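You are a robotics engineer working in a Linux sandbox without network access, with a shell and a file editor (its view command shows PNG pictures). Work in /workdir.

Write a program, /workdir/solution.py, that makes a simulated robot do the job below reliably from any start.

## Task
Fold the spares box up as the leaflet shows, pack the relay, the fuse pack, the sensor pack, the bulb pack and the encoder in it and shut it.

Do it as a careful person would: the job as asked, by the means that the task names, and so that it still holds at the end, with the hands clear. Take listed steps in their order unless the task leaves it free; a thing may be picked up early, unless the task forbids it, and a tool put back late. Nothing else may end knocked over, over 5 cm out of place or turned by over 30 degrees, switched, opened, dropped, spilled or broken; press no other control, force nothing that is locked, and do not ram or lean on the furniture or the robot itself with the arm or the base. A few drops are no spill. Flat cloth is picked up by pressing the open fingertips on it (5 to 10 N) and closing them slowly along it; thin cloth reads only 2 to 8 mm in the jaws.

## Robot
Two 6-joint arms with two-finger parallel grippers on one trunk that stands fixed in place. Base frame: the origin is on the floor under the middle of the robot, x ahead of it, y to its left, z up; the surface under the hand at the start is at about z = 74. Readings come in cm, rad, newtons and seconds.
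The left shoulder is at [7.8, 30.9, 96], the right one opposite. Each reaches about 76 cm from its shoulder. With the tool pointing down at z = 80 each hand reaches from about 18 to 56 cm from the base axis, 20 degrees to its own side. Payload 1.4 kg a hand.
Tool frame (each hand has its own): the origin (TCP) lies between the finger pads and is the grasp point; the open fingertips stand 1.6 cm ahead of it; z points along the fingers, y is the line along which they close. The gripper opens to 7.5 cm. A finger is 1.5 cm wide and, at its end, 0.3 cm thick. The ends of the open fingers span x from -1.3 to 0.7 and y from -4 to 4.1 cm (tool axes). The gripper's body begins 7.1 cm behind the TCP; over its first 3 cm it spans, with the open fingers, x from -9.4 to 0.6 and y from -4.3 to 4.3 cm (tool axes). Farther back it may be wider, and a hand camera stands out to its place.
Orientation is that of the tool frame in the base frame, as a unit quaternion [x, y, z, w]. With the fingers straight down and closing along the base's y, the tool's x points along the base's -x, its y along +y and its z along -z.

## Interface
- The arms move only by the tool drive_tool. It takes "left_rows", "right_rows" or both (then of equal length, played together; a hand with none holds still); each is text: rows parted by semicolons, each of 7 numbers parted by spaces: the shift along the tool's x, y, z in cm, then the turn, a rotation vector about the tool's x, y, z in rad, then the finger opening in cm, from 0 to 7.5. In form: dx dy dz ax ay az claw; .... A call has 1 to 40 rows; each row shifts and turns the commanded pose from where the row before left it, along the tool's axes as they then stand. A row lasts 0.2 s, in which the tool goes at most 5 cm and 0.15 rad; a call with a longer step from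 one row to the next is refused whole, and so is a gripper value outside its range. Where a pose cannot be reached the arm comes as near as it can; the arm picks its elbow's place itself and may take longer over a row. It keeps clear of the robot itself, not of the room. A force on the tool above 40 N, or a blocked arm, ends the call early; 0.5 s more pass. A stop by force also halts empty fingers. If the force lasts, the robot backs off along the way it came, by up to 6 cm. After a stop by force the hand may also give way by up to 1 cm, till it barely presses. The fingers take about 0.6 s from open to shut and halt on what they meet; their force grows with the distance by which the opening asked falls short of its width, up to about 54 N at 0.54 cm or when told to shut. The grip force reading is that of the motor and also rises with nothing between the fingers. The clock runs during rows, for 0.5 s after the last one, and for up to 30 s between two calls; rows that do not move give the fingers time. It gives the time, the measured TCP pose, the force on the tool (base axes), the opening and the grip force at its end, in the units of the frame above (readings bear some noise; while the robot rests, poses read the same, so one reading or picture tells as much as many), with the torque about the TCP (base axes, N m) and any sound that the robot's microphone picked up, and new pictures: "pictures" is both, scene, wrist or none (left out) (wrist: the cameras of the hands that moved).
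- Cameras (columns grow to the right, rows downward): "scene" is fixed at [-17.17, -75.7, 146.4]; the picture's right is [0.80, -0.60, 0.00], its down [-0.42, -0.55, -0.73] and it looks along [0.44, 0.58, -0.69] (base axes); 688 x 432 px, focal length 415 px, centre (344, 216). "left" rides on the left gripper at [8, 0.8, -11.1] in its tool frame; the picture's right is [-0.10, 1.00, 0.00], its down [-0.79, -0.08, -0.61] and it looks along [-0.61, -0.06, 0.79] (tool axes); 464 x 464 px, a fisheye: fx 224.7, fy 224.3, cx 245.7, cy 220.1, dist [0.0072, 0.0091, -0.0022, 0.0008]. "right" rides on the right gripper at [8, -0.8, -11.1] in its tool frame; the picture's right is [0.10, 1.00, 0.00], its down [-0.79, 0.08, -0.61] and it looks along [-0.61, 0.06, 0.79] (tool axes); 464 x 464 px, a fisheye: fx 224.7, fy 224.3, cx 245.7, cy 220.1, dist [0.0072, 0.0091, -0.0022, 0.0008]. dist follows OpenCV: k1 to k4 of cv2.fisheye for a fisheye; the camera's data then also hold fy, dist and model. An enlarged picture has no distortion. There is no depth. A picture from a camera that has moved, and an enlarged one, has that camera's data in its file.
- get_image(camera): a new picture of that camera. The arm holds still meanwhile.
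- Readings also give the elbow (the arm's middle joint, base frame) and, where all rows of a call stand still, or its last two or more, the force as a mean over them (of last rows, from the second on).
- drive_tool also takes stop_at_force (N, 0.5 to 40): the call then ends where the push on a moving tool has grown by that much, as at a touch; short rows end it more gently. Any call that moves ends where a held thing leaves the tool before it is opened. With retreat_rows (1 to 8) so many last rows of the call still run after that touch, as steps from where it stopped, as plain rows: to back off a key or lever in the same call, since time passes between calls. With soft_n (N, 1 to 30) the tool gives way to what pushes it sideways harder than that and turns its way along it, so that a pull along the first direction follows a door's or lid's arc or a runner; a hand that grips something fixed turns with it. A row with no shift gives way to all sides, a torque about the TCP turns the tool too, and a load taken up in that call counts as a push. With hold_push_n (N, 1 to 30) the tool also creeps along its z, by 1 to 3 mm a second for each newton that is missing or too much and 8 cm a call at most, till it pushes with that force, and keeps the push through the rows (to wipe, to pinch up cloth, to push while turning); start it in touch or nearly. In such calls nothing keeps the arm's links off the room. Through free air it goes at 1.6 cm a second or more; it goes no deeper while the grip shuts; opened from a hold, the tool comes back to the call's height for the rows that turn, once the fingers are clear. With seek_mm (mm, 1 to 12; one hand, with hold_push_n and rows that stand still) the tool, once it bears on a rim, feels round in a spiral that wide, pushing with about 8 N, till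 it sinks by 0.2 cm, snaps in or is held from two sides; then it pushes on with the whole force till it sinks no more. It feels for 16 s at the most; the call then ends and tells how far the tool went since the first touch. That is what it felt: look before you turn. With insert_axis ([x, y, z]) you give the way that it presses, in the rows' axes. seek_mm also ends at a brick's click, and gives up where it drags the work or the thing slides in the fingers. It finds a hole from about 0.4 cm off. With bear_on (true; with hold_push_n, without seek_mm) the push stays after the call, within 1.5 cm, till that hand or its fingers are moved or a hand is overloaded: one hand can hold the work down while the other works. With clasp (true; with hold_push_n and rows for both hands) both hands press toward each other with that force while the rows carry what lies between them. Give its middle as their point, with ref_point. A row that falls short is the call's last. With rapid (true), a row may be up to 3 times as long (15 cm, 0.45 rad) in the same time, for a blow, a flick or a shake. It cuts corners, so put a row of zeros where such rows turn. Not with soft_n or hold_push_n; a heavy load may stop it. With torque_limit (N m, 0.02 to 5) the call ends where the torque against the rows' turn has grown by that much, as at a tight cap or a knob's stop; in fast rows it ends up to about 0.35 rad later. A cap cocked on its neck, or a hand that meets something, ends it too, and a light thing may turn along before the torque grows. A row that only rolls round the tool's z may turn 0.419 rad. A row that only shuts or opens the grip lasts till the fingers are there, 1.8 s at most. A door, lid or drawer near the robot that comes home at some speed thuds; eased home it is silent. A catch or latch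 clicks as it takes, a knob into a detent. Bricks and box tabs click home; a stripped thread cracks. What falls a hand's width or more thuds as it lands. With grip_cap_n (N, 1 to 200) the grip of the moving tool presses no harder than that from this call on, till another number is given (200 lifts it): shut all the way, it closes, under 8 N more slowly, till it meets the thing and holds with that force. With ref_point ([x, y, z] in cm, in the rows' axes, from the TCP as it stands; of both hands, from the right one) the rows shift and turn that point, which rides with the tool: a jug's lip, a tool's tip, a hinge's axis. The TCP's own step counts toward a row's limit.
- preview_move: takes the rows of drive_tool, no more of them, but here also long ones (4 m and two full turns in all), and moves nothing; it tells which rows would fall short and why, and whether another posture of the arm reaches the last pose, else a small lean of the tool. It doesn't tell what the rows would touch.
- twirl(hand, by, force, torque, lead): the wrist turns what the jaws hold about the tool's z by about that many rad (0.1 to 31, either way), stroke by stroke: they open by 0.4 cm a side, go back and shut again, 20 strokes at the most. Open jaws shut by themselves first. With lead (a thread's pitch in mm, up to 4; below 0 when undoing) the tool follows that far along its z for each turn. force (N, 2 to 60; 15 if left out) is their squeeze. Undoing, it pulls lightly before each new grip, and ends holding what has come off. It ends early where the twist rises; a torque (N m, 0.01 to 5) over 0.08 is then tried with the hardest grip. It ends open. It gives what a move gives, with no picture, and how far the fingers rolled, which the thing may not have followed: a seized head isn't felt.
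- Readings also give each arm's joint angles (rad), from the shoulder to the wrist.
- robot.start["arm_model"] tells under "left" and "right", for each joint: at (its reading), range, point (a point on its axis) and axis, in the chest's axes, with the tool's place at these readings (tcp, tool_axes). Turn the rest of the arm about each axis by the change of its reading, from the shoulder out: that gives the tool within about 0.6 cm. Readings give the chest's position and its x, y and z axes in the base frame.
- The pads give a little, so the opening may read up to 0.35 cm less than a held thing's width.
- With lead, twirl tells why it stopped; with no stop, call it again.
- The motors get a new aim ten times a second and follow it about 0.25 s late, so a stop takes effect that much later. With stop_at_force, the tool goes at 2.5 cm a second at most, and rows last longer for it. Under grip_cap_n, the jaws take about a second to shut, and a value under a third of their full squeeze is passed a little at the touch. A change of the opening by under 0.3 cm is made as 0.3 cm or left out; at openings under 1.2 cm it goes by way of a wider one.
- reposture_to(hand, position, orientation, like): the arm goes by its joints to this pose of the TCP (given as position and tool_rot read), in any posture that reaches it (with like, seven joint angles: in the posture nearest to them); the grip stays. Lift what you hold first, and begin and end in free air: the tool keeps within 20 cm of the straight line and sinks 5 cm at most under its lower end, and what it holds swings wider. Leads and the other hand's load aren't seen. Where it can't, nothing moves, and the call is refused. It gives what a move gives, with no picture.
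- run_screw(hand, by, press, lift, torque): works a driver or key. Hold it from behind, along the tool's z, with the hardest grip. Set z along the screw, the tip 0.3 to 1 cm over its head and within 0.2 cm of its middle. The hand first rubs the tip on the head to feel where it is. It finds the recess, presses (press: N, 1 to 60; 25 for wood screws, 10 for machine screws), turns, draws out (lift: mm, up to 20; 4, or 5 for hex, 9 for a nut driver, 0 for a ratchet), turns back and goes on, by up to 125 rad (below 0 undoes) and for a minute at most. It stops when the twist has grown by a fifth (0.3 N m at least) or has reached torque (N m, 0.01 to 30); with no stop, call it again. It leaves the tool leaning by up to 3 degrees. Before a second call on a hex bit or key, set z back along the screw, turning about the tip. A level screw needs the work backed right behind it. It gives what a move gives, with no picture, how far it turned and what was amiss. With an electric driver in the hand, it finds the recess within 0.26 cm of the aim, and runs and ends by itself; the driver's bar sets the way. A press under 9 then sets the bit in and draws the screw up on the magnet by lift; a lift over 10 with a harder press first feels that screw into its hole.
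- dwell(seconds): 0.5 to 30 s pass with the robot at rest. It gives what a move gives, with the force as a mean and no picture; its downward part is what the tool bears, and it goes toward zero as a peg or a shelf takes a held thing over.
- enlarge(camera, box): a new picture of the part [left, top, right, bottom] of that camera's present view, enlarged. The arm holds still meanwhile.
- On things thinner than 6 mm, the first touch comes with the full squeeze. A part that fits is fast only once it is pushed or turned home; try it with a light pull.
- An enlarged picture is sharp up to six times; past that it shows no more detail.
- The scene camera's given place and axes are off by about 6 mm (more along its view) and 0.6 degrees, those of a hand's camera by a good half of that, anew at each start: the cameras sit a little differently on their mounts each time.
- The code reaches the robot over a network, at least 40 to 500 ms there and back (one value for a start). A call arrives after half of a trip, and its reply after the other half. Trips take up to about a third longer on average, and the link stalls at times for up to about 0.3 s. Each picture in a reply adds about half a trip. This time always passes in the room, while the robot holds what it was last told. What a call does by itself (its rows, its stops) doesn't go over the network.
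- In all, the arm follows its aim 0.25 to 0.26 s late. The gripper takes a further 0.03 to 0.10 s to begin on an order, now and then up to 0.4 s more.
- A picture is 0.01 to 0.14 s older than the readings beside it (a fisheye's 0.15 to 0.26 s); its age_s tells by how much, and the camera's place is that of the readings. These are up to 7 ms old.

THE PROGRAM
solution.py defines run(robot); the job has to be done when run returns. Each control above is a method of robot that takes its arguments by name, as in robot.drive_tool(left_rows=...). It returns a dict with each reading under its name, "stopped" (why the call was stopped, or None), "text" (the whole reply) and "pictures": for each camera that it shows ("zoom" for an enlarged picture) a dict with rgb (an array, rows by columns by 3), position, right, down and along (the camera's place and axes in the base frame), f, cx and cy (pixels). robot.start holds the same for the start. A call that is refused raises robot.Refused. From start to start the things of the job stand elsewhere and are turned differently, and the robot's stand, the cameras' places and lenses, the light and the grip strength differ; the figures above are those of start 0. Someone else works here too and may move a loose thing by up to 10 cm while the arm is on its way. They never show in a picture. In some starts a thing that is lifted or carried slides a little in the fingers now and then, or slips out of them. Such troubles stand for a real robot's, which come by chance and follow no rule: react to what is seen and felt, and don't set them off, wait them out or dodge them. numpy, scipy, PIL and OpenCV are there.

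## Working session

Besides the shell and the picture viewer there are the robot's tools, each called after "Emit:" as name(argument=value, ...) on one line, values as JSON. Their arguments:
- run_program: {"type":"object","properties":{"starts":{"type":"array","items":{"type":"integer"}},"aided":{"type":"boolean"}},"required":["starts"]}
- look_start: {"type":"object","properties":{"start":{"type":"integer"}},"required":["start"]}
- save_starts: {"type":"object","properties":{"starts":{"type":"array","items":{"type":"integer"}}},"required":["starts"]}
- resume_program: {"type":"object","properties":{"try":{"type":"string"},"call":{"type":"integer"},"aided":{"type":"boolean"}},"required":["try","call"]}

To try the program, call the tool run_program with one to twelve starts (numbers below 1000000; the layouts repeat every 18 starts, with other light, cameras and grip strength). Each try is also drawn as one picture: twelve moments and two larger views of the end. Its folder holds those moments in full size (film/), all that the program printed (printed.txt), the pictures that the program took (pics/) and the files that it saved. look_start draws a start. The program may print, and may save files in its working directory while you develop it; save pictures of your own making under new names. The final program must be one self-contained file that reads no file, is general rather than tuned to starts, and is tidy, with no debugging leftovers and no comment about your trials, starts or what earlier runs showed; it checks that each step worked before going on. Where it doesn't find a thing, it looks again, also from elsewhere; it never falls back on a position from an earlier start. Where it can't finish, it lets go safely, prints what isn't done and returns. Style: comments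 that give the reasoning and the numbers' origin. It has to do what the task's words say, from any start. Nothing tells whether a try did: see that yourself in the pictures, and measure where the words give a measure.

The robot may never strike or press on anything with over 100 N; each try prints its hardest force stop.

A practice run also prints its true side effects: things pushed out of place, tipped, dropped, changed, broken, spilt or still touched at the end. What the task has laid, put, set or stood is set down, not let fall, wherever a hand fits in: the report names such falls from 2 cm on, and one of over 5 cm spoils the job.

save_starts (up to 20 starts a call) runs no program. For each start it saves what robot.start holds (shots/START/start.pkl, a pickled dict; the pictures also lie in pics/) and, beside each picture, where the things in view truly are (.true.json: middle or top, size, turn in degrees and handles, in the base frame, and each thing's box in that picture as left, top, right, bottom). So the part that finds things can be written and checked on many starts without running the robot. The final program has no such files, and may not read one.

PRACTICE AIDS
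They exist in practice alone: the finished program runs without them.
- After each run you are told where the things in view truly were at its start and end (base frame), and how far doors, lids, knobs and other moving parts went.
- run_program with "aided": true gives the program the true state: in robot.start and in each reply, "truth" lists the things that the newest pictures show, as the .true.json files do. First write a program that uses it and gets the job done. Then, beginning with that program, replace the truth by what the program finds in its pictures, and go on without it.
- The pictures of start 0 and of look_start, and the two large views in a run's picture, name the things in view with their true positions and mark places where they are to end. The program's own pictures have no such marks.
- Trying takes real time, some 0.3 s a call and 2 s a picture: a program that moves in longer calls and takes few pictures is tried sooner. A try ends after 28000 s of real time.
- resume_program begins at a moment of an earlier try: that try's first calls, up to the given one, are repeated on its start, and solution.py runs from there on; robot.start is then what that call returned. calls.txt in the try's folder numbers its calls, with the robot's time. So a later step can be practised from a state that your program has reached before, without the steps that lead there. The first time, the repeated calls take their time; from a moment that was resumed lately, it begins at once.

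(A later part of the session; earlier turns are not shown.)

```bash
        claw, now = min(self.claws[0] + 2.5 * (first > 60), OPEN), strip(self.WALL, self.TOP, box["front"], first, self.INNER)
        entry = self.at(tilts[0], claw, max(now[0] + 2, start[0]), np.array([max(now[2], start[2], 3) + 3, start[2]]))
        keys = np.r_[0, self.bent // 2, np.linspace(self.bent, len(bend) - 1, 5).astype(int)]
        self.poses, self.openings = np.concatenate([entry, self.path[keys]]), np.r_[claw, claw, self.claws[keys]]
        self.cost += (50 + tilt) / (6 if box["front"] < 20 else 20)


class Raise(Hold):
    """A grip on the lid's flap or one of its wings, which swings the lid and the back wall up as one piece."""
    ANGLE = 56

    def __init__(self, box, name, hand, station, sign, lean):
        super().__init__(name, hand, station, sign, lean)
        swing = lambda deg: about(PIVOT[NAMES.index("back")], X, deg)
        self.angles = np.arange(self.ANGLE, min(box["back"], 40), -1.5)[::-1]
        self.path, self.claws, self.points = swing(self.angles) @ self.poses[2], 0 * self.angles, np.tile(TIP, (len(self.angles), 1))
        # A slight pull along the lid keeps its own crease straight.
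        self.ahead, self.pushes = rotate(swing(self.angles), Z), rotate(swing(self.angles), [0, 2, 3])
        self.rest = swing(.6 * (self.ANGLE - 14)) @ self.poses[2]
        self.poses = np.concatenate([inv(box.base) @ box.panels()[NAMES.index("lid")] @ self.poses, self.path[[len(self.path) // 2, -1]]])
        self.openings = np.r_[self.openings, 0, 0]


class Shut(Astride):
    """The outer finger gets under the raised lid, pushes it up and bends it over the box. From ALONE degrees on, its
    push holds the box down by itself. The flap, whose crease can't be set beyond 90 degrees, would land on the front
    wall at LANDS degrees, so from NEAR on the inner finger stands before it, ready to tuck it in."""
    WALL, LID, LEVER, ALONE, NEAR, LANDS = 4.84, 15.32, 10.5, 51, 69, 77
    ignores, shared, sweeps = NAMES, 7, [{"back": 90, "lid": lid} for lid in (20, 32, 44, ALONE + 3)]

    def __init__(self, box, hand, station, sign, lean, tilt):
        super().__init__("back", hand, station, sign, lean)
        first, rise = np.clip(box["lid"], 0, self.ALONE - 3), np.arange(np.clip(box["back"], 0, 84) - 3, 90, 3)
        self.angles = bend = np.r_[first + 0 * rise, np.arange(90, first, -1.5)[::-1]]
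        up, self.bent = np.r_[rise, np.full(len(bend) - len(rise), 90)], len(rise)
        edge, slope = strip(self.WALL, 0, up, bend, self.LID), up + bend
        # The lid's edge rides on the finger's pad till the lid is the steeper of the two.
        inset = np.interp(slope, [50, 90], [2.2, self.LID - self.LEVER])
        self.tips = edge - inset[:, None] * bearing(np.maximum(slope, 90 + tilt)) + .2 * bearing(slope - 90)
        tilts = np.where(up < 90, tilt, np.interp(bend, [0, 35, 50, 75, 84], [tilt, max(tilt, -34), -20, -5, -10]))
        self.claws = np.full(len(bend), OPEN)
        self.path, self.points = self.at(tilts, OPEN, self.tips[:, 0], self.tips[:, 2], 1), self.finger(self.claws, 1)
        self.ahead = rotate(self.frame, bearing(slope + 90))
        self.pushes = 2 * self.ahead
        last = [self.tuck(self.NEAR, OPEN), self.tuck(self.LANDS, 5), self.path[-1]]
        if box["back,lid"] > 90 + self.ALONE + 8:          # a lid that has stayed this far down is met from above
            self.shared, self.poses = 0, np.array([raised(last[0], 8), *last])
        else:
            entry = raised(self.path[:1], -.5) @ pose(p=[[0, 0, -9], [0, 0, -2]])
            self.poses = np.array([*entry, *self.path[np.r_[0, self.bent // 2, self.bent, np.searchsorted(bend, [33, self.ALONE])]], *last])
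        self.openings = np.r_[np.full(len(self.poses) - 2, OPEN), 5, OPEN]
        self.cost += (50 + tilt) / 20

    def tuck(self, lid, opening):
        """The outer finger on the lid at this angle, and the hand tilted so that the inner one just clears the front wall."""
        x, _, z = self.tips[np.searchsorted(self.angles, lid)]
        return self.at(min(lid - 60, 14), opening, x, z, 1)


class Carry(Way):
    """A grip on an item, across its width or its length, with `spare` cm more opening than it needs. The hand leans
    only about the line along which it closes, so that both fingertips stay equally low, 0.45 cm over the table."""
    stands = NOTHING

    def __init__(self, item, hand, lengthwise, lean, spare):
        self.hand, self.width, self.cost = hand, item.size[1 - lengthwise], abs(lean) / 30 + lengthwise + (3 - spare) / 2
        heights = .45 + .75 * abs(sin(lean)) + .8 * cos(lean) + np.array([7.5, 3, 0])
        self.poses = placed(turn(Z, 90 * lengthwise) @ turn(Y, lean) @ frame(-Z, X), np.outer(heights, Z), END - .8 * Z)
        self.openings = np.full(3, min(self.width + spare, OPEN))


class Rake(Press):
    """Shut fingers press on an item that no grip can reach, and draw it 9 cm toward the arm's foot, or `veer` off that."""
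    CHOICES = dict(hand=HANDS, lean=[0, 25, 45, 54, 62], side=[-16, 0, 16], roll=[-90, -45, 0, 45, 90], veer=[-35, 0, 35])

    def __init__(self, arms, item, veer, **slant):
        super().__init__(arms, item.T, 6.0, (0, 0, item.size[2]), **slant)
        self.shift, self.ignores, self.cost = -9 * turn(Z, veer) @ self.out, [], self.cost + abs(veer) / 35
        self.poses, self.openings = np.concatenate([self.poses, pose(p=self.shift) @ self.poses[::-1]]), np.zeros(4)
        self.stands = np.array([1.4 * self.shift])
E
cat > src/i_plan.py <<'E'


# ---------------------------------------------------------------------------------------------------- planning
Plan = namedtuple("Plan", "way holder place cost")


class Planner:
    """Chooses among the ways to do a step, and among the places that the box or an item could be taken to."""

    def __init__(self, hands):
        self.hands, self.spurned = hands, Counter()      # how often each way has failed, by its key

    def costs(self, ways, bases, margin=5):
        """[way, place]: low for a plain way with stiff postures, far from the joints' stops and near where the arm is;
        infinite if it comes within `margin` degrees of a stop, can't push hard enough or would bear on air."""
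        table, chunk = np.full((len(ways), len(bases)), np.inf), 1 + 20000 // max(len(bases), 1)
        for h, arm in self.hands.arm.items():
            own = [k for k, way in enumerate(ways) if way.hand == h]
            for some in (np.array(own[k:k + chunk]) for k in range(0, len(own), chunk)):
                poses, stands, force, least = (np.array([getattr(ways[k], name) for k in some]) for name in ("poses", "stands", "force", "least"))
                cost = np.array([ways[k].cost + 1.5 * self.spurned[ways[k].key] for k in some])
                w, b = np.nonzero((lookup(self.hands.room.inland, apply(bases[:, None], stands[:, None])) > 1).all(-1))
                for key in (1, -2):                      # two key poses rule out most pairs
                    fits = arm.room(arm.solve(bases[b] @ poses[w, key])) > margin
                    w, b = w[fits], b[fits]
                q = arm.solve(bases[b, None] @ poses[w])
                room, soft = arm.room(q).min(1), arm.softness(q[:, 1:]).max(1)
                total = cost[w] + 10 / np.maximum(room, 4) + (soft * force[w] / 10) ** 2 + .2 * norm(q[:, 0] - self.hands.joints(h))
                table[some[w], b] = np.where((room > margin) & (soft * least[w] < arm.LEAD), total, np.inf)
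        return table

    def postures(self, way, base):
        """The way's postures and openings, and its aims too: the robot keeps those off itself, and a push puts them
        some cm aside."""
        arm = self.hands.arm[way.hand]
        q = arm.solve(base @ way.poses)
        return np.vstack([q, q + arm.give(q, -way.force * Z, TIP)]), np.tile(way.openings, 2)

    def gap(self, way, base, litter=NOTHING, box=None):
        """The least room that a way leaves to the room, the litter, the box (at `base` unless given) and the joints' stops."""
        arm, (q, openings) = self.hands.arm[way.hand], self.postures(way, base)
        cloud = np.vstack([(box or Box(base, self.hands.box.angles)).cloud(way.ignores), litter])
        centres, radii = arm.balls(q, openings)
        return min((to_platform(centres) - radii).min() - 1, (np.minimum(q - arm.low, arm.high - q).min() - .02) * 20,
                   self.hands.clearance(way.hand, q[:len(q) // 2], way.openings, cloud[cloud[:, 2] > TABLE + .6], tips=False).min())

    def mate(self, way, holders, costs, base, litter, spare):
        """The number of the cheapest holder that keeps 1.5 cm from the working arm, and off the panels that it moves.
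        Holders that don't fit at this place at all get an infinite cost."""
        arm, fit = self.hands.arm[OTHER[way.hand]], [k for k in np.argsort(costs) if costs[k] < np.inf and holders[k].hand != way.hand]
        centres, radii = self.hands.arm[way.hand].balls(*(part[:way.shared] for part in self.postures(way, base)))
        centres, radii = centres.reshape(-1, 3), np.tile(radii + 1.2 + spare, len(centres))
        gap = lambda c, r, centres, radii: (cdist(c.reshape(-1, 3), centres) - radii).min(1).reshape(c.shape[:-1]) - r
        still = list(itertools.compress(NAMES, ~CARRIES[NAMES.index(way.name)]))
        swept = np.vstack([Box(base, self.hands.box.angles).bent(angles).cloud(still) for angles in way.sweeps] + [np.zeros(3)])
        for first in range(0, min(len(fit), 600), 100):
            some = np.array(fit[first:first + 100])
            c, r = arm.balls(arm.solve(base @ np.array([holders[k].poses[-1] for k in some])), 0)
            free = gap(c, r, centres, radii).min(1) > 0
            for k in some[free][gap(c[free], r, swept, 0).min(1, initial=np.inf) > 0][:12]:
                if self.gap(holders[k], base, litter) < spare:
                    costs[k] = np.inf
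                    continue
                balls = arm.balls(*self.postures(holders[k], base))
                if gap(*balls, centres, radii).min() > 0 and (not way.shared or gap(*balls, swept, 0).min() > 0):
                    return k
        return None

    def choose(self, ways, holders, bases, effort=0, litter=NOTHING, allowed=lambda place: True):
        """The best way and place, with a way for the other hand to hold the box if `holders` are given. A place that
        the box is yet to be drawn to has to leave more room, since the box won't get there exactly."""
        margin, spare = (5, .3) if len(bases) == 1 else (8, .7)
        own, second = self.costs(ways, bases, margin) + effort, {}
        rank = own.copy()
        if holders:                        # a sample of the holders tells roughly how well each place can be held
            some = holders[::1 + len(holders) * len(bases) // 200000]
            rough = self.costs(some, bases, margin)
            for h in HANDS:
                rank[[w.hand == h for w in ways]] += rough[[w.hand != h for w in some]].min(0, initial=np.inf)
        budget = 2500
        while budget > 0 and np.isfinite(rank.min(initial=np.inf)):
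            w, b = np.unravel_index(rank.argmin(), rank.shape)
            rank[w, b], budget = np.inf, budget - 1
            rank[w] += .05                 # so that one hopeless way, or place, doesn't use up all the tries
            rank[:, b] += .02
            if self.gap(ways[w], bases[b], litter) < spare:
                continue
            if not allowed(b):
                rank[:, b] = np.inf
                continue
            if not holders:
                return Plan(ways[w], None, b, own[w, b])
            if b not in second:
                second[b] = self.costs(holders, bases[b:b + 1], margin)[:, 0]
            k = self.mate(ways[w], holders, second[b], bases[b], litter, spare)
            if k is not None:
                return Plan(ways[w], holders[k], b, own[w, b] + second[b][k])
            budget -= 20
            rank[w] += .15
        return None

    def grips(self, walls=SIDES, force=0.0, height=2.2, stations=(-3, 0, 3)):
        return combinations(Hold, name=[n for n in walls if self.hands.box[n] > 50], hand=HANDS, station=stations, sign=[1, -1],
                            lean=[-36, -24, -12, 0, 12, 24, 36], force=[force], height=[height])

    def sweep(self, goal):
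        """The ground that the box covers on its way to `goal`."""
        box = self.hands.box
        cloud = np.vstack([Box(base, box.angles).cloud() for base in blend(box.base, goal, np.linspace(0, 1, 7))])
        return cloud[cloud[:, 2] < TABLE + 5.5] * [1, 1, 0] + TABLE * Z

    def places(self):
        """Where the box can be drawn to by a standing wall, beginning with where it is: the places, the effort for
        each, and a function that gives the grip for one of them."""
        room, box = self.hands.room, self.hands.box
        grips = self.grips()
        first = self.costs(grips, box.base[None])[:, 0]
        best = [k for k in np.argsort(first) if first[k] < np.inf and self.gap(grips[k], box.base) > .3][:40]
        grips, first = [grips[k] for k in best], first[best]
        steps = np.array(list(itertools.product(np.arange(-20, 21, 2.5), np.arange(-25, 26, 2.5), range(-50, 51, 10))))
        moved = lambda d: pose(turn(Z, heading(box.base) + d[:, 2]), box.base[:3, 3] + d * [1, 1, 0])
        rim, cloud = (apply(inv(box.base), p) for p in (apply(box.panels()[RIM_PANEL[::3]], RIM[::3]), box.cloud()))
        # The box's weight stays well on the table, and on its way it keeps 1.5 cm from all that has to stay.
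        for point in (np.zeros(3), cloud.mean(0)):
            steps = steps[lookup(room.inland, apply(moved(steps), point)) > 5]
        least = min(1.5, room.gap(apply(box.base, rim)).min())
        for part in (1, .75, .5, .25):
            steps = steps[room.gap(apply(moved(part * steps)[:, None], rim)).min(1) >= least - (part < 1) * .5]
        cost = np.maximum(self.costs(grips, moved(steps)), self.costs(grips, moved(steps / 2))) + first[:, None]
        effort = norm(steps * [1, 1, .3]) / 12 + .2 * cost.min(0, initial=np.inf)
        low, way = cKDTree(cloud[cloud[:, 2] < 5.5] * [1, 1, 0]), inv(np.array([moved(part * steps) for part in np.linspace(1, .2, 5)]))
        for item in self.hands.loose:
            effort += item.bother * (low.query(apply(way, item.T[:3, 3]) * [1, 1, 0], distance_upper_bound=9)[0].min(0) < item.size[0] / 2 + 2)
        keep = np.isfinite(effort)
        bases, cost = np.concatenate([box.base[None], moved(steps[keep])]), cost[:, keep]

        def grip(place):
            ends = blend(box.base, bases[place], [.5, 1])
            return next((grips[k] for k in np.argsort(cost[:, place - 1])[:8]
                         if cost[k, place - 1] < np.inf and min(self.gap(grips[k], base) for base in ends) > .5), None)

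        return bases, np.r_[0, effort[keep]], grip

    def spots(self, item, zone=NOTHING):
        """Poses on the table at which an item lies clear of everything, and how far each is from the box and `zone`."""
        room, p = self.hands.room, GRID[::5, ::5].reshape(-1, 3)
        p = p[(lookup(room.inland, p) > 4) & (lookup(room.to_things, p) > 5.5) & (lookup(room.to_tall, p) > 7)]
        apart = lambda cloud: cdist(p[:, :2], cloud[:, :2]).min(1, initial=np.inf)
        free = apart(np.vstack([self.hands.box.cloud(), zone]))
        keep = (free > item.size[0] / 2 + 3) & (apart(self.hands.litter(item)) > item.size[0] / 2 + 3.5)
        return pose(turn(Z, np.arange(0, 360, 45.0)[:, None]), p[keep]).reshape(-1, 4, 4), np.tile(free[keep], 8)

    def carries(self, item):
        return combinations(Carry, item, hand=HANDS, lengthwise=[0, 1] if item.size[1] < item.size[0] < 6 else [0],
                            lean=[-47, -40, -30, -15, 0, 15, 30, 40, 47], spare=[3, 1.6])

    def transfer(self, item, goals, effort):
        """The best grip that can take the item up and set it down at one of the goals: the way, its turn against the
        item, and the goal's number. A pack that is gripped up to 18 degrees askew turns square as the fingers close."""
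        box, litter, grips = self.hands.box, self.hands.litter(item), self.carries(item)
        yaws = np.arange(0, 360, 15.0) if item.name == "encoder" else np.array([0, 180, 18, -18, 162, 198.0])
        turns = pose(turn(Z, yaws))
        up = self.costs(grips, item.T @ turns, 3) + (item.name != "encoder") * (yaws % 180 > 0)
        grips, up = list(itertools.compress(grips, np.isfinite(up).any(1))), up[np.isfinite(up).any(1)]
        down = self.costs(grips, goals) + effort
        for g in np.argsort(up.min(1, initial=np.inf) + down.min(1, initial=np.inf)):
            way, parting = grips[g], Carry(item, *grips[g].key[1:-1], spare=1)
            first = lambda costs, fits: next((k for k in np.argsort(costs)[:40] if costs[k] < np.inf and fits(k)), None)
            s = first(up[g], lambda k: self.gap(way, item.T @ turns[k], litter, box) > .1)
            t = None if s is None else first(down[g], lambda k: self.gap(parting, goals[k], litter, box) > -.1)
            if t is not None:
                return way, turns[s], t
        return None
E
cat > src/j_job.py <<'E'


# ---------------------------------------------------------------------------------------------------- the job
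# A crease that has been bent to some angle springs back to 55 % of what that angle exceeds 14 degrees by, or to 64 %
# if it was held there this long (s). So a wall has to go to about 150 degrees to stand upright by itself.
SETTING = 10
EARS = ["left back ear", "right back ear", "left front ear", "right front ear"]


class Job:
    def __init__(self, robot):
        self.hands = Hands(robot)
        self.planner = Planner(self.hands)
        self.packed = {}                   # the items in the box, by name, with their poses in its frame
        self.tried = None                  # the key of the way that was chosen last

    @property
    def box(self):
        return self.hands.box

    def until(self, done, step, review, tries=6):
        """Repeats a step till it is done. When it fails, the hands draw back, `review` looks how things stand, and the
        way that failed counts as dearer from then on."""
        while not done():
            try:
                step()
            except Failed as failure:
                print("   FAILED", failure)  # dbg
                tries -= 1
                if not tries:
                    raise
                self.planner.spurned[self.tried] += 1
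                self.hands.withdraw()
                review()

    # ------------------------------------------------------------------------------------------------ looking
    def look(self, h, ranges={}, slack=1.5, rival=None):
        """Corrects the box's place, and the angles of the named creases within their ranges, from the hand's picture;
        or takes the angles of `rival`, if they fit better. Returns the view if the box's edges agree with the result."""
        view = self.hands.picture(h)
        for slack, least in ((slack, 25), (10, 50)):       # somebody may have moved the box by 10 cm
            box, free = search(view, self.box, slack, ranges), ",".join(ranges).split(",")
            if rival:
                other = search(view, self.box.bent(rival), slack, {})
                box, free = max((box, free), (other, []), key=lambda fit: view.agreement(fit[0], True))
            # Creases that were never touched are flat; the others, and the ears of a standing wall, may have given a little.
            touched = abs(box.angles) + np.isin(NAMES, EARS) * box.angles[PARENT] > 1
            box, points, bad = refine(view, box, .1, np.where(np.isin(NAMES, free), 20, np.where(touched, 2, .01)))
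            if points and len(points[0]) > least + bad:
                self.hands.box = box
                return view
        return None

    def inspect(self, ranges={}, rival=None, eye=(0, 2, 27)):
        """Looks at the box from a viewpoint near `eye`, and from others if that shows nothing for sure."""
        used = []
        for _ in range(3):
            h = self.hands.vantage(apply(self.box.base, [(x, y, 3) for x in (-11, 11) for y in (-11, 0, 14)]), apply(self.box.base, eye), used)
            view = h and self.look(h, ranges, 3, rival)
            if view:
                return self.notice(view)
            used += [self.hands.arm[h].camera(self.hands.joints(h))[:3, 3]] if h else []
            ranges = {**{n: (40, 93) for n in SIDES if 40 < self.box[n] and self.box["front"] < 80}, **ranges}
        raise Failed("the box can't be made out")

    def sight(self, views, item, reach=np.inf, least=1.3, anywhere=False):
        """Corrects the item's place if the views show it within `reach` of where it was. Only at first may it be among
        what the map takes for things that have to stay."""
        room, others = self.hands.room, [other.T[:3, 3] for other in self.hands.loose if other is not item]
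        others += [apply(self.box.base, other.T[:3, 3]) for other in self.packed.values()]
        T = find_item(views, item.name, lambda p: (norm(p - item.T[:3, 3]) < reach and lookup(room.inland, p) > -1 and
                                                   (anywhere or lookup(room.to_things, p) > 0) and all(norm(p - o) > 2.5 for o in others)), least)
        if T is not None:                  # of the headings that look alike, the one nearest to the old one is kept
            change = wrapped(2 * (heading(T) - heading(item.T))) / 2 * (item.name != "encoder")
            item.T = pose(turn(Z, heading(item.T) + change), T[:3, 3])
        return T is not None

    def notice(self, view):
        """Keeps track of loose items that happen to be in plain sight, since somebody may move them."""
        for item in self.hands.loose:
            before = item.T
            if norm(before[:3, 3] - view.T[:3, 3]) < 45 and self.sight([view], item, 12, 1.45):
                if norm(item.T[:3, 3] - before[:3, 3]) < 2 or np.isfinite(self.box.hit(view.T[:3, 3], unit(item.T[None, :3, 3] - view.T[:3, 3]))).any():
                    item.T = before

    def seek(self, item, anywhere=False):
        """Looks for an item from over its last place, and then all over the table. Returns the views."""
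        hands, last, views = self.hands, item.T[:3, 3], []
        places = GRID[10::36, 10::36].reshape(-1, 3)
        places = places[lookup(hands.room.inland, places) > 3]
        for place in [last, last, *places[np.argsort(norm(places - last))]]:
            h = hands.vantage(place + 7 * np.array([X, -X, Y, -Y]), place + 26 * Z, [view.T[:3, 3] for view in views])
            views += [hands.picture(h)] if h else []
            if h and self.sight(views[-1:], item, least=1.3 if anywhere or item.name == "encoder" else 1.1, anywhere=anywhere):
                return views
        raise Failed("the %s is not in sight" % item.name)

    def take_stock(self):
        hands = self.hands
        views = survey(hands)
        for name in SIZES:
            item = Item(name, pose(p=apply(self.box.base, -20 * Y)))
            if not self.sight(views, item, anywhere=True):
                views += self.seek(item, anywhere=True)
            hands.loose.append(item)
        hands.room = Room(views, self.box, hands.loose)

    # ------------------------------------------------------------------------------------------------ getting there
    def plan(self, ways, holders=list):
        """A way for the step and one to hold the box for it. If there is no good one as things lie, the box is first
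        drawn to a better place, and items that are in the way are carried off."""
        hands, planner = self.hands, self.planner
        for final in (False, False, False, True):
            choices = ways(), holders()
            here = planner.choose(*choices, self.box.base[None], litter=hands.litter())
            # A way with upright hands, well inside their reach, costs about 3, and so does such a holder.
            if final or here and here.cost < 4.5 + 3 * bool(here.holder):
                break
            bases, effort, grip = planner.places()
            there = planner.choose(*choices, bases, effort, allowed=lambda place: not place or grip(place))
            if not there or here and here.cost < there.cost + 1:
                break
            goal, drawer = bases[there.place], grip(there.place) if there.place else None
            print("  plan: here %s there %.1f" % (here and round(here.cost, 1), there.cost), there.way.key)  # dbg
            self.clear([(w, goal) for w in (there.way, there.holder, drawer) if w] + [(drawer, self.box.base)] * bool(drawer),
                       planner.sweep(goal) if drawer else NOTHING)
            if drawer:
                self.draw(drawer, goal)
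        if not here:
            raise Failed("the hands can't get to the box")
        self.tried = here.way.key
        print(here.way.key, here.holder and here.holder.key, "cost %.1f" % here.cost)  # dbg
        return here.way, here.holder

    def hover(self, way, base, claw=None, alone=False):
        """Takes the hand to the first pose of its way. Tells whether that was far."""
        hands, h = self.hands, way.hand
        goal, claw = hands.arm[h].solve(base @ way.poses[0]), way.openings[0] if claw is None else claw
        far = norm(goal - hands.joints(h))
        if far > .05 or abs(claw - hands.claw[h]) > .1:
            hands.travel(h, goal, claw, alone, **{} if hands.carrier else {"grip_cap_n": 200})
        return far > .45

    def approach(self, way, second=None):
        """Brings the hand over its work, and the other hand over the `second` way's, and makes sure by a look that
        the box is still where these ways fit."""
        hands, ways = self.hands, [way, second] if second else [way]
        for again in (False, True):
            if not second:
                hands.park(OTHER[way.hand])
            far = [self.hover(w, self.box.base, alone=w is second) for w in ways]
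            if again or not any(far):
                return
            before, view = self.box.base, self.look(way.hand) or second and self.look(second.hand)
            self.notice(view) if view else self.inspect()
            if any(np.isinf(self.planner.costs([w], self.box.base[None], 0)) or self.planner.gap(w, self.box.base, hands.litter()) < -.8 for w in ways):
                raise Failed("the box or an item has been moved")
            if view and norm(self.box.base[:3, 3] - before[:3, 3]) < 1.5:
                return

    def bear(self, h, T, point, force, aside=np.zeros(3)):
        """Sets the hand down on the card before it pushes: the aim for a push lies well to one side of the spot."""
        # The force is reckoned from the motors, so friction and a fast ramp can take it to the robot's limit of 40 N.
        for share in (1, .8, .65):
            push = np.outer([0, 0, .3, 1], aside) - np.outer([2, 2, .6 * force, force], share * Z)
            if not self.hands.follow(h, [T] * 4, push=(push, point), step=1.2):
                return
        raise Failed("the %s hand can't bear on the card" % h)

    def grasp(self, way):
        """Comes down astride a wall and shuts on it."""
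        self.hands.settle(way.hand, self.box.base @ way.poses[1])
        self.hands.follow(way.hand, self.box.base @ blend(way.poses[1], way.poses[2], [.3, .6, 1, 1]), [3.5, 2, 0, 0], still=2)
        if not .1 < self.hands.opening(way.hand) < (1.5 if way.name == "front" else .7):
            raise Failed("the %s is not between the fingers" % way.name)

    def let_go(self, way):
        self.hands.follow(way.hand, self.box.base @ way.poses[::-1], way.openings[::-1], step=3)

    def draw(self, way, goal):
        """Draws the box to `goal` by one of its walls, held 0.4 cm high so that the hand can't press it on the table."""
        hands, h, self.tried = self.hands, way.hand, way.key
        print("draw", way.key, goal[:2, 3], "%.0f" % heading(goal))  # dbg
        before = self.box.base
        self.approach(way)
        base = self.box.base
        if norm(base[:3, 3] - before[:3, 3]) > 2 or cdist(hands.litter()[:, :2], self.planner.sweep(goal)[len(FACE):, :2]).min(initial=9) < .3:
            raise Failed("the box or an item has been moved")
        self.grasp(way)
        if not hands.follow(h, raised(blend(base, goal, np.linspace(0, 1, 7)) @ way.poses[2], .4), step=1.5):
            hands.settle(h, goal @ way.poses[2])
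        hands.box = Box(hands.pose(h) @ inv(way.poses[2]), self.box.angles).flat()
        hands.follow(h, self.box.base @ way.poses[[2, 1, 0]], [1.5, 5, 5], step=2.5)
        self.look(h, slack=3) or self.inspect()

    def both(self, ways, holders):
        """Plans a step for two hands, brings them to their places, and holds the box down with one of them."""
        hands = self.hands
        way, holder = self.plan(ways, holders)
        if holder is None:
            self.approach(way)
            return way, holder
        self.approach(holder, way)
        if isinstance(holder, Hold):
            self.grasp(holder)
            self.bear(holder.hand, self.box.base @ holder.poses[2], TIP, holder.force)
        else:
            # On the narrow top of the front wall, a push toward the lid keeps the fingers from sliding off outward.
            high = holder.stands[0, 2] > 1
            hands.settle(holder.hand, self.box.base @ raised(holder.poses[1], 1), within=.15 if high else .4)
            self.bear(holder.hand, self.box.base @ raised(holder.poses[1], -.2), holder.point, holder.force, 2.5 * high * self.box.base[:3, 1])
            print("     holder at", apply(inv(self.box.base) @ hands.pose(holder.hand), holder.point))  # dbg
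        self.look(way.hand)
        return way, holder

    def shove(self, way, first, last, stride, most, tries=4):
        """Pushes along the way's path against a crease. The arm yields by about 1 cm for every 2 N, so it goes by
        strides, and after each the push is corrected, by `most` N at most, for what the fingertip is off. Returns the
        angle that the tip has got to."""
        hands, h, base = self.hands, way.hand, self.box.base
        tips = apply(base @ way.path, way.points)
        goal, reached, forward, aside = first, first, 0.0, np.zeros(3)
        for _ in range(3 * (last - first) // stride + tries):
            part = np.r_[goal + 3:min(reached + stride, last):3, max(goal, min(reached + stride, last))]
            goal, ahead = part[-1], rotate(base, way.ahead[part])
            push = rotate(base, way.pushes[part]) + forward * ahead + aside
            if hands.follow(h, base @ way.path[part], way.claws[part], (push, way.points[part]), step=1.5):
                raise Failed("the %s hand was stopped at the %s" % (h, way.name))
            tip = apply(hands.pose(h), way.points[goal])
            reached = max(reached, norm(tips[:goal + 1] - tip).argmin())
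            lag, off = (tips[goal] - tip) @ ahead[-1], tips[reached] - tip
            off -= off @ ahead[-1] * ahead[-1]
            forward, aside = np.clip(forward + 1.2 * lag, -5, most), np.clip(aside + off, -4, 4)
            print("    goal %.0f at %.0f lag %.1f off" % (way.angles[goal], way.angles[reached], lag), (tip - tips[goal]) @ base[:3, :3], "fw %.1f op %.1f g%.0f" % (forward, hands.opening(h), hands.now[h + "_gripper_force"]))  # dbg
            if goal == last and lag < .3:
                break
        return way.angles[reached]

    def push_up(self, way):
        """Gets a fingertip under a panel's raised edge and pushes till its wall stands."""
        h, base, rise = way.hand, self.box.base, np.r_[0:way.bent:3, way.bent]
        self.hands.settle(h, base @ raised(way.poses[1], .7), within=.25)
        self.hands.follow(h, base @ way.poses[1])
        if self.hands.follow(h, base @ way.path[rise], way.claws[rise], (rotate(base, way.pushes[rise]), TIP), step=1.5):
            raise Failed("the %s hand was stopped at the %s wall" % (h, way.name))
        self.tell(way, "up")  # dbg

    # ------------------------------------------------------------------------------------------------ walls and ears
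    def pin(self, way, tilt, opening, claw=None, force=Fold.force, on=-1, **options):
        """Tilts and closes the hand while its inner finger pins the card where it is. The push bears on the point
        `on`, from -1 at the inner finger to 1 at the outer one."""
        tilt, opening = np.broadcast_arrays(np.atleast_1d(tilt), opening)
        # With both tips down the push is shared; it passes to the inner one as the outer one rises.
        point = way.finger(opening, np.interp(tilt, [-2, 3], [-.6, -1]) + on + 1)
        return self.hands.follow(way.hand, self.box.base @ way.at(tilt, opening, -way.inset, -.4), opening if claw is None else claw,
                                 (-force * Z, point), step=1.2, **options)

    def lift(self, way):
        """A flap that lies too flat to get behind is taken up by friction: the outer pad presses on its edge with 12 N,
        and the hand tilts and closes so that the pad follows the edge's arc."""
        hands, length, angle = self.hands, way.length, way.angle
        level, touch = -2 * (angle < 10), way.inset + length * cos(angle)
        self.pin(way, level, touch + .1, still=1)
        self.pin(way, level, touch, touch - 1, still=3, grip_cap_n=12)
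        inset = np.clip(hands.opening(way.hand) + .1 - length * cos(angle), way.inset - .6, way.inset + .6)
        a = np.arange(angle + 4, 80, 4)
        x, z, up = length * cos(a) + inset, length * sin(a) - CARD / 2, length * sin(angle) - CARD / 2
        opening = np.sqrt(x * x + z * z - up * up)
        tilt = atan(z, x) - atan(up, opening)
        return self.pin(way, tilt[tilt < way.tilt], opening[tilt < way.tilt], opening[tilt < way.tilt] - .9, force=24)

    def hook(self, way, last):
        """The outer finger closes on a raised flap till it stands, then climbs its back and bends it over to `last`."""
        a, level = np.linspace(80, last, 10), np.arange(OPEN, way.inset + .9, -.5)
        r = np.interp(a, [80, 130], [1, min(way.length - 1.3, (way.inset * sin(way.tilt) - .1) / sin(140 - way.tilt))])
        x, z = r * cos(a) + CARD * sin(a) + way.inset, r * sin(a) - CARD * cos(a) - CARD / 2
        tilt, opening = np.minimum(np.r_[0 * level, atan(z, x)], way.tilt), np.r_[level, np.maximum(np.hypot(x, z), 1.3)]
        return self.pin(way, tilt, opening, on=np.interp(np.r_[0 * level, a], [135, 165], [-1, -.55]), grip_cap_n=15, still=1)

    def fold(self, names, enough, last, stations=(-5, -2.5, 0, 2.5, 5), tilts=(49, 42, 35, 28)):
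        """Folds flaps up, pass by pass, till each stays at `enough` degrees. One that falls short of that again and
        again is bent farther each time, and in the end may stay a little lower."""
        hands, short = self.hands, Counter()
        creases = {name: "top,inner" if name == "top" else name for name in names}
        todo = lambda: [n for n in names if self.box[creases[n]] < enough - 2 * min(max(short[n] - 1, 0), 3)]
        ranges = lambda name: {creases[name]: (0, 30 if name == "top" else 95)}

        def once():
            way, _ = self.plan(lambda: [way for n in todo() for way in combinations(
                Fold, self.box, name=[n], station=[s * (.6 if "wing" in n else 1) for s in stations], tilt=tilts, **Astride.CHOICES)])
            h, hooks = way.hand, way.angle >= way.HOOKS
            self.approach(way)
            hands.settle(h, self.box.base @ way.at(-2, OPEN, -way.inset, 1), within=.15)
            self.bear(h, self.box.base @ way.at(-2 * (way.angle < 10), OPEN, -way.inset, -.4), way.finger(OPEN, -.6), way.force)
            stopped = self.hook(way, last + 4 * min(short[way.name], 2)) if hooks else self.lift(way)
            if stopped:
                hands.play(h, hands.aim[h], OPEN, still=2)
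            else:
                hands.wait(SETTING if hooks or way.name == "top" else 3)
            # The hand opens with a light hold on the card, and draws back along its fingers.
            along = rotate(inv(self.box.base @ way.frame), hands.pose(h)[:3, 2])
            tilt = atan(along[0], -along[2])
            if not stopped:
                self.pin(way, tilt, np.linspace(hands.opening(h), OPEN, 4)[1:], force=10)
            away = [way.at(tilt, OPEN, -way.inset, .15) @ pose(p=-3 * Z), way.at(tilt / 2, OPEN, -way.inset, 7),
                    way.poses[-1] if hooks else way.at(-2, OPEN, -way.inset, 7)]
            hands.follow(h, self.box.base @ away, OPEN)
            self.look(h, ranges(way.name), 3) or self.inspect(ranges(way.name))
            short[way.name] += enough - 14 < way.angle
            if way.name in todo() and self.box[way.creases] < way.angle + 2:
                raise Failed("the %s does not stay up" % way.name)

        self.until(lambda: not todo(), once, lambda: self.inspect({k: v for n in todo() for k, v in ranges(n).items()}, eye=(0, 20 * ("flap" in names), 27)), 10)

    def pins(self, spots, force):
        return combinations(Press, self.hands.arm, self.box.base, force, spot=spots, **Press.CHOICES)

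    def fold_ears(self):
        hands, todo = self.hands, lambda: [n for n in EARS if self.box[n] < 73]
        # The box is pinned by its base, or by a panel that still lies flat.
        spots = [(x, y, CARD / 2) for x in (-4, 0, 4) for y in (-4, 0, 4)] + [(0, y, CARD / 2) for y in (-10.5, 10.5, 17)]

        def once():
            way, holder = self.both(lambda: combinations(Poke, self.box, name=todo(), hand=HANDS, facing=range(-150, 181, 30), share=[1, .66, .33, 0]),
                                    lambda: self.pins(spots, 18))
            h, base, back = way.hand, self.box.base, np.flatnonzero(way.angles >= 63)[::-3]
            hands.settle(h, base @ way.path[0])
            self.shove(way, 0, len(way.path) - 1, 12, 8)
            hands.wait(SETTING)
            hands.follow(h, base @ way.path[back], push=(rotate(base, way.pushes[back]) * np.linspace(.6, 0, len(back))[:, None], END), step=2)
            hands.follow(h, base @ way.poses[-1])
            self.let_go(holder)
            hands.box = self.box.bent({way.name: 82})
            self.inspect({way.name: (0, 95), NAMES[PARENT[NAMES.index(way.name)]]: (60, 93)})
            if way.name in todo():
                raise Failed("the %s does not stay in" % way.name)

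        self.until(lambda: not todo(), once, lambda: self.inspect({n: (0, 95) for n in todo()}), 8)

    # ------------------------------------------------------------------------------------------------ the front
    def straighten(self, name):
        """A crease's friction holds a wall anywhere within some 7 degrees; after a pinch it stands at the upper end."""
        found = self.planner.choose(self.planner.grips([name]), [], self.box.base[None], litter=self.hands.litter())
        if found:
            self.approach(found.way)
            self.grasp(found.way)
            self.let_go(found.way)
            self.hands.box = self.box.bent({name: self.box[name] + 4})

    def rock(self, way):
        """The tabs meet the base 20 degrees early. Tilted outward, the inner pad draws the wall up and over; a light
        grip then slides to the wall's foot, and tilting back draws the tabs down into their slots."""
        hands, h, base = self.hands, way.hand, self.box.base
        for tilt, height, down, grip in ((-8, 1.6, 0, 200), (-6, .8, 18, 10), (-6, .8, 14, 40), (10, .8, 14, 40), (0, .8, 0, 30)):
            hands.follow(h, base @ way.at(tilt, 0, -.34, height), 0, (3 * base[:3, 1] - down * Z, TIP), still=3, grip_cap_n=grip)
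            self.tell(way, "squeeze %d %.1f %d %d" % (tilt, height, down, grip))  # dbg
            if hands.opening(h) < .3:
                raise Failed("the front wall is not between the fingers")
        hands.follow(h, hands.pose(h), 5, still=3)
        hands.follow(h, raised(hands.pose(h), 9), grip_cap_n=200)

    def roll(self):
        """The front ears stop the front wall at upright only if a side wall stands true, so the other hand grips one."""
        choices = (lambda: combinations(Roll, self.box, station=[-2, 0, 2], tilt=[-50, -42, -34], **Astride.CHOICES),
                   lambda: self.planner.grips(force=18.0))
        self.plan(*choices)
        for name in SIDES:
            if self.box[name] < 82:
                self.straighten(name)
        way, holder = self.both(*choices)
        self.hands.clicks = 0
        self.push_up(way)
        if self.shove(way, way.bent, len(way.path) - 7, 7, 12) < 145:
            raise Failed("the inner wall does not go down")
        self.rock(way)
        self.let_go(holder)

    def seat(self):
        """Presses on the rolled wall's top till its tabs click home."""
        hands = self.hands
        way, _ = self.both(lambda: combinations(Seat, hand=HANDS, station=[-4, 0, 4], sign=[1, -1], lean=[-20, 0, 20]), list)
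        hands.settle(way.hand, self.box.base @ raised(way.poses[1], 1), within=.2)
        for force in (8, 16, 24):
            if hands.clicks < 2:
                hands.follow(way.hand, [self.box.base @ raised(way.poses[1], -.3)] * 2, push=(-force * Z, TIP), step=1.2)
        self.let_go(way)

    def close_front(self):
        hands, presses = self.hands, []
        rolled = dict.fromkeys(FRONT[:3] + SIDES + EARS[2:], 90)
        review = lambda: self.inspect({"front": (0, 72), "top,inner": (0, 66)}, rolled, (0, -8, 26))

        def once():
            if self.box["front"] < 80:
                if self.box["front"] + self.box["top,inner"] < 12:
                    self.fold(["top"], 21, 0, (-2, 0, 2), (49, 42))
                self.roll()
            elif len(presses) % 3 == 2:
                way, _ = self.both(lambda: combinations(Hold, name=["front"], station=[-2, 0, 2], force=[18.0], **Astride.CHOICES), list)
                presses.append(way)
                self.grasp(way)
                self.rock(way)
            else:
                presses.append(self.seat())
                self.planner.spurned[self.tried] += 1
            review()
            if self.box["front"] < 80:
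                raise Failed("the front wall springs open")

        self.until(lambda: self.box["front"] >= 80 and (hands.clicks >= 2 or len(presses) > 6), once, review, 8)

    # ------------------------------------------------------------------------------------------------ the items
    def carry(self, item, way, turned, goal, boxed=False):
        """Takes the item up and sets it down at `goal`, which is a pose in the box's frame if `boxed`."""
        hands, h, self.tried = self.hands, way.hand, way.key
        print("carry", item.name, way.key, item.T[:2, 3], "->", goal[:2, 3])  # dbg
        before = item.T
        hands.park(OTHER[h])
        self.hover(way, before @ turned)
        if not self.sight([hands.picture(h)], item, 13, 1.1):
            self.seek(item)
            hands.park(OTHER[h])
        source = item.T @ turned
        print("   seen off by", (inv(before) @ item.T)[:2, 3], "%.0f" % heading(inv(before) @ item.T), hands.robot.item(item))  # dbg
        if np.isinf(self.planner.costs([way], source[None], -3)) or self.planner.gap(way, source, hands.litter(item), self.box) < -.5:
            raise Failed("the %s has been moved" % item.name)
        if norm(hands.pose(h)[:3, 3] - (source @ way.poses[0])[:3, 3]) > 2.5:
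            self.hover(way, source)
        hands.settle(h, source @ way.poses[1])
        hands.follow(h, source @ way.poses[2], push=(-Z, TIP), step=1.5)
        if apply(hands.pose(h), TIP)[2] > apply(source @ way.poses[2], TIP)[2] + 1:
            raise Failed("a finger has landed on the %s" % item.name)
        hands.play(h, hands.aim[h], 0, still=1, grip_cap_n=20)
        width = hands.opening(h)
        print("   width %.2f" % width, "tip", apply(inv(source) @ hands.pose(h), TIP))  # dbg
        hands.loose.remove(item)
        hands.carrier = h
        try:
            held = lambda: hands.opening(h) > 1.2
            if held():
                hands.follow(h, source @ way.poses[[1, 0]], step=2.5)
            if held():
                self.hover(way, self.box.base @ goal if boxed else goal, 0)
            if held() and boxed:
                self.look(h)
                goal = self.box.base @ goal
            if held():
                hands.settle(h, goal @ way.poses[1], within=.3)
                hands.follow(h, raised(goal @ way.poses[2], -.1), push=(-2 * Z, TIP), step=1.5)
            if not held():
                raise Failed("the %s is not in the fingers" % item.name)
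            if apply(hands.pose(h), TIP)[2] > apply(goal @ way.poses[2], TIP)[2] + 1.5:
                raise Failed("the %s has met something on its way down" % item.name)
            hands.play(h, hands.aim[h], hands.opening(h) + 1.1, still=2)
            hands.carrier = None
        finally:
            under = hands.pose(h) @ inv(way.poses[2])
            item.T = pose(turn(Z, heading(under)), [*under[:2, 3], TABLE])
            hands.loose.append(item)
        hands.follow(h, goal @ way.poses[[1, 0]], step=2.5)
        hands.play(h, hands.aim[h], OPEN, grip_cap_n=200)
        if not self.sight([hands.picture(h)], item, 4, 1.1):
            self.seek(item)
        print("   put off by", (inv(goal) @ item.T)[:2, 3], hands.robot.item(item))  # dbg

    def rake(self, item):
        hands = self.hands
        cloud = np.vstack([self.box.cloud(), hands.litter(item)])

        def free(way):
            path = apply(item.T, np.outer([.5, 1], way.shift))
            return min(hands.room.gap(path).min(), cdist(path, cloud).min()) > item.size[0] / 2 + 1

        ways = list(filter(free, combinations(Rake, hands.arm, item, **Rake.CHOICES)))
        costs = self.planner.costs(ways, item.T[None], 2)[:, 0]
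        way = next((ways[k] for k in np.argsort(costs) if costs[k] < np.inf and self.planner.gap(ways[k], item.T, hands.litter(item), self.box) > 0), None)
        if way is None:
            raise Failed("the %s is out of reach" % item.name)
        h, self.tried, before = way.hand, way.key, item.T
        print("rake", item.name, way.key, item.T[:2, 3])  # dbg
        hands.park(OTHER[h])
        self.hover(way, item.T)
        self.sight([hands.picture(h)], item, 13, 1.1)
        if norm(item.T[:3, 3] - before[:3, 3]) > 3:
            raise Failed("the %s has been moved" % item.name)
        before = item.T
        print("   ", hands.robot.item(item))  # dbg
        hands.settle(h, before @ raised(way.poses[1], 1.2))
        self.bear(h, before @ way.poses[1], way.point, way.force)
        hands.follow(h, before @ blend(way.poses[1], way.poses[2], [.25, .5, .75, 1]), push=(-way.force * Z, way.point), step=1)
        hands.follow(h, before @ way.poses[2:], step=2)
        item.T = before @ pose(p=way.shift)
        self.sight([hands.picture(h)], item, 13, 1.1) or self.seek(item)
        print("   ", hands.robot.item(item))  # dbg
        if norm(item.T[:3, 3] - before[:3, 3]) < 2:
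            raise Failed("the %s does not come along" % item.name)

    def clear(self, uses, ground):
        """Carries items off that lie on this ground, or in the way of the hands in these uses (way, place of the box)."""
        balls = [self.hands.arm[way.hand].balls(self.hands.arm[way.hand].solve(base @ way.poses), way.openings) for way, base in uses]
        centres = np.vstack([ground] + [c.reshape(-1, 3) for c, _ in balls])
        radii = np.concatenate([np.ones(len(ground))] + [np.tile(r, len(c)) for c, r in balls])
        zone = centres[centres[:, 2] - radii < TABLE + 4]
        todo = lambda: [item for item in self.hands.loose if (cdist(item.cloud(), centres) - radii).min() < 1]
        moving = []

        def once():
            for item in todo():
                goals, free = self.planner.spots(item, zone)
                found = self.planner.transfer(item, goals, np.maximum(18 - free, 0) / 4)
                if found:
                    moving.append(item)
                    return self.carry(item, *found[:2], goals[found[2]])
            for item in todo():
                item.bother += 3
            raise Failed("the %s can't be got out of the way" % todo()[0].name)

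        self.until(lambda: not todo() or len(moving) > 8, once, lambda: self.seek(moving[-1]) if moving else None, 3)

    def slots(self, item):
        """The free ones of six places in the box, as poses in its frame. Items lie lengthwise from its front to its
        back, clear of where the lid's flap (y below -6.2) and its wings come down."""
        poses = pose(turn(Z, [[90], [-90]]), [(x, y, CARD / 2) for x in (-5, 0, 5) for y in (item.size[0] / 2 - 5.7, 6.9 - item.size[0] / 2)]).reshape(-1, 4, 4)
        taken = np.vstack([other.cloud() for other in self.packed.values()] + [apply(inv(self.box.base), self.hands.litter(item))])
        return poses[[cdist(apply(T, item.points)[:, :2], taken[:, :2]).min(initial=9) > .8 for T in poses]]

    def inside(self, item):
        return (abs(apply(inv(self.box.base), item.cloud())[:, :2] - (0, .7)) < (9.3, 7.7)).all()

    def stow(self, item):
        item.T = inv(self.box.base) @ item.T
        self.hands.loose.remove(item)
        self.packed[item.name] = item

    def pack(self):
        hands, planner, moving = self.hands, self.planner, []

        def once():
            moving.append(hands.loose[0])
            if len(moving) > 25:
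                raise Failed("the %s does not get into the box" % moving[-1].name)
            for item in sorted(hands.loose, key=lambda item: -item.size[0]):
                slots = self.slots(item)
                found = planner.transfer(item, self.box.base @ slots, 0)
                if found:
                    moving[-1] = item
                    self.carry(item, *found[:2], slots[found[2]], True)
                    if not self.inside(item):
                        raise Failed("the %s does not lie in the box" % item.name)
                    return self.stow(item)
                if self.inside(item):          # it has slipped into the box, to where no grip fits
                    return self.stow(item)
            # No grip suits both an item and the box: the item goes by way of a place where one does, or is raked in.
            item = moving[-1]
            goals, _ = planner.spots(item)
            grips = planner.carries(item)
            grips = list(itertools.compress(grips, np.isfinite(planner.costs(grips, self.box.base @ self.slots(item), 12)).any(1)))
            found = planner.transfer(item, goals, planner.costs(grips, goals).min(0, initial=np.inf))
            self.carry(item, *found[:2], goals[found[2]]) if found else self.rake(item)

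        self.until(lambda: not hands.loose, once, lambda: (self.inspect(), self.seek(moving[-1])), 10)

    # ------------------------------------------------------------------------------------------------ the lid
    def edge(self):
        """Where the middle of the lid's front edge is, in the box's frame."""
        return apply(inv(self.box.base), self.box.point("lid", PIVOT[NAMES.index("flap")]))

    def raise_lid(self):
        """Leaves the lid's edge high enough for a finger to get under it, with the hand clear of the table."""
        hands, review = self.hands, lambda: self.inspect({"back": (0, 45)}, eye=(14, 10, 26))

        def once():
            way, holder = self.both(lambda: combinations(Raise, self.box, name=["flap", "right wing", "left wing"], station=[-2, 0, 2], **Astride.CHOICES),
                                    lambda: self.planner.grips(force=16.0, height=2.9, stations=(-4, -2)))
            h, base = way.hand, self.box.base
            self.grasp(way)
            self.shove(way, 0, len(way.path) - 1, 12, 8)
            hands.wait(SETTING)
            hands.follow(h, base @ way.rest, step=1.5)
            here = hands.pose(h)
            hands.follow(h, [here, here, here @ pose(p=-7 * Z)], [3, 5, 5], step=2)
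            hands.box = self.box.bent({"back": 22})
            self.let_go(holder)
            review()
            if self.edge()[2] < 4.8:
                raise Failed("the lid does not stay up")

        self.until(lambda: self.edge()[2] >= 4.8, once, review)

    def shutting(self):
        """The ways to shut the lid, and to hold the box for that by the top of its front wall."""
        ways = lambda: combinations(Shut, self.box, station=[-2.5, 0, 2.5], tilt=[-42, -34, -26], **Astride.CHOICES)
        return ways, lambda: self.pins([(x, -7.82, 4.85) for x in (-2.5, 0, 2.5)], 10) if ways()[0].shared else []

    def tuck(self, way):
        """The outer finger presses the lid down lightly while the inner one pushes the flap in, step by step, till
        the lid drops: then the flap is behind the front wall."""
        hands, h, base = self.hands, way.hand, self.box.base
        hands.follow(h, base @ [way.tuck(way.NEAR + 1, 6.6), way.tuck(way.NEAR + 2, 5.9)], [6.6, 5.9], step=1, still=1, grip_cap_n=8)
        for opening, force in ((5.9, 1), (5.55, 3), (5.2, 4), (4.85, 5), (4.5, 5), (4.15, 5), (3.8, 6)):
            hands.follow(h, base @ way.tuck(way.LANDS, opening), opening, (-force * Z, way.finger(opening, 1)), step=1, still=1)
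            self.tell(way, "tuck %.1f" % opening)  # dbg
            if apply(inv(base) @ hands.pose(h), way.finger(hands.opening(h), 1))[2] < way.tips[np.searchsorted(way.angles, way.LANDS), 2] - .3:
                break
        else:
            raise Failed("the lid's flap does not go in")
        opening = hands.opening(h) + 1.2
        hands.follow(h, base @ way.tuck(80, opening), opening, (-3 * Z, way.finger(opening, 1)), step=1)
        for lid, force in ((84, 2), (90, 2), (90, 6)):
            hands.follow(h, base @ way.path[np.searchsorted(way.angles, lid)], OPEN, (-force * Z, way.finger(OPEN, 1)), step=1, still=1)
            self.tell(way, "pressed %d" % force)  # dbg
        hands.wait(3)
        hands.follow(h, base @ [raised(way.path[-1], up) for up in (0, 2, 8)], step=1.5, grip_cap_n=200)

    def shut(self):
        hands, shut = self.hands, lambda: self.edge()[1] < -6 and self.edge()[2] < 5.9
        review = lambda: self.inspect({"back": (10, 92), "lid": (0, 92)}, {"back": 90, "lid": 90}, (15, -6, 24))

        def once():
            way, holder = self.both(*self.shutting())
            h, (alone, near) = way.hand, np.searchsorted(way.angles, [way.ALONE, way.NEAR])
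            if holder:
                self.push_up(way)
                self.shove(way, way.bent, alone, 12, 3)
                hands.box = self.box.bent({"back": 90, "lid": way.ALONE, EARS[0]: 90, EARS[1]: 90})
                self.let_go(holder)
                hands.follow(holder.hand, self.box.base @ holder.poses[0] @ pose(p=-6 * Z), step=3)
                hands.travel(holder.hand, PARKED[holder.hand], alone=True)
                self.look(h, {"lid": (35, 65)}, 2)
                self.shove(way, alone, near, 6, 3, tries=1)
                hands.box = self.box.bent({"lid": way.NEAR})
            for _ in range(2):
                self.look(h, {"lid": (55, 80)}, 1)
                hands.settle(h, self.box.base @ way.tuck(way.NEAR, OPEN), within=.2)
            self.tell(way, "tilted")  # dbg
            self.tuck(way)
            hands.box = self.box.bent({"back": 90, "lid": 90})
            review()
            if not shut():
                raise Failed("the lid does not stay shut")

        self.until(shut, once, review)

    def steps(self):
        """The leaflet's steps in their order, with the packing before the last."""
        return [("finding the blank and the items", self.take_stock),
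                ("folding the sides up", lambda: self.fold(SIDES, 80, 149)),
                # The front strip can be reached from inside only before the ears are in, and it takes a slight bend
                # for a finger to get under its edge later.
                ("easing the front strip's edge up", lambda: self.fold(["top"], 19, 0, (-2, 0, 2), (49, 42))),
                ("turning the ears in", self.fold_ears),
                ("raising the front wall and locking it over the ears", self.close_front),
                ("folding the lid's wings and flap up", lambda: self.fold(["right wing", "left wing", "flap"], 83, 156)),
                ("raising the lid", self.raise_lid),
                # With the box already where the lid can be shut, it need not be drawn about full.
                ("packing the items", lambda: (self.plan(*self.shutting()), self.pack())),
                ("shutting the lid", self.shut)]
E
cat > src/k_main.py <<'E'


def run(robot):
    job = Job(robot)
    steps = job.steps()
    try:
        while steps:
            steps[0][1]()
            steps.pop(0)
    except Failed as failure:
        print("Not done: %s; %s." % (", ".join(name for name, _ in steps), failure))
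    if not steps and job.hands.clicks < 2:
        print("Not sure: the front wall's tabs were not both heard to click home.")
    job.hands.retire()
E
python3 - <<'E'
s=open('/workdir/src/f_hands.py').read()
s=s.replace('''    def picture(self, camera):''','''    def retire(self):
        """Leaves both hands empty and, as far as they can get there, parked."""
        for move in (self.withdraw, lambda: self.park("left"), lambda: self.park("right")) if self.room else ():
            try:
                move()
            except Failed as failure:
                print("The hands may not be clear: %s." % failure)

    def picture(self, camera):''')
open('/workdir/src/f_hands.py','w').write(s)
E
wc -l src/*.py
```

```text
   109 src/a_geom.py
   120 src/b_arm.py
   111 src/c_box.py
   234 src/d_see.py
   124 src/e_room.py
   231 src/f_hands.py
    77 src/g_survey.py
   253 src/h_ways.py
   173 src/i_plan.py
   657 src/j_job.py
    14 src/k_main.py
  2103 total
```

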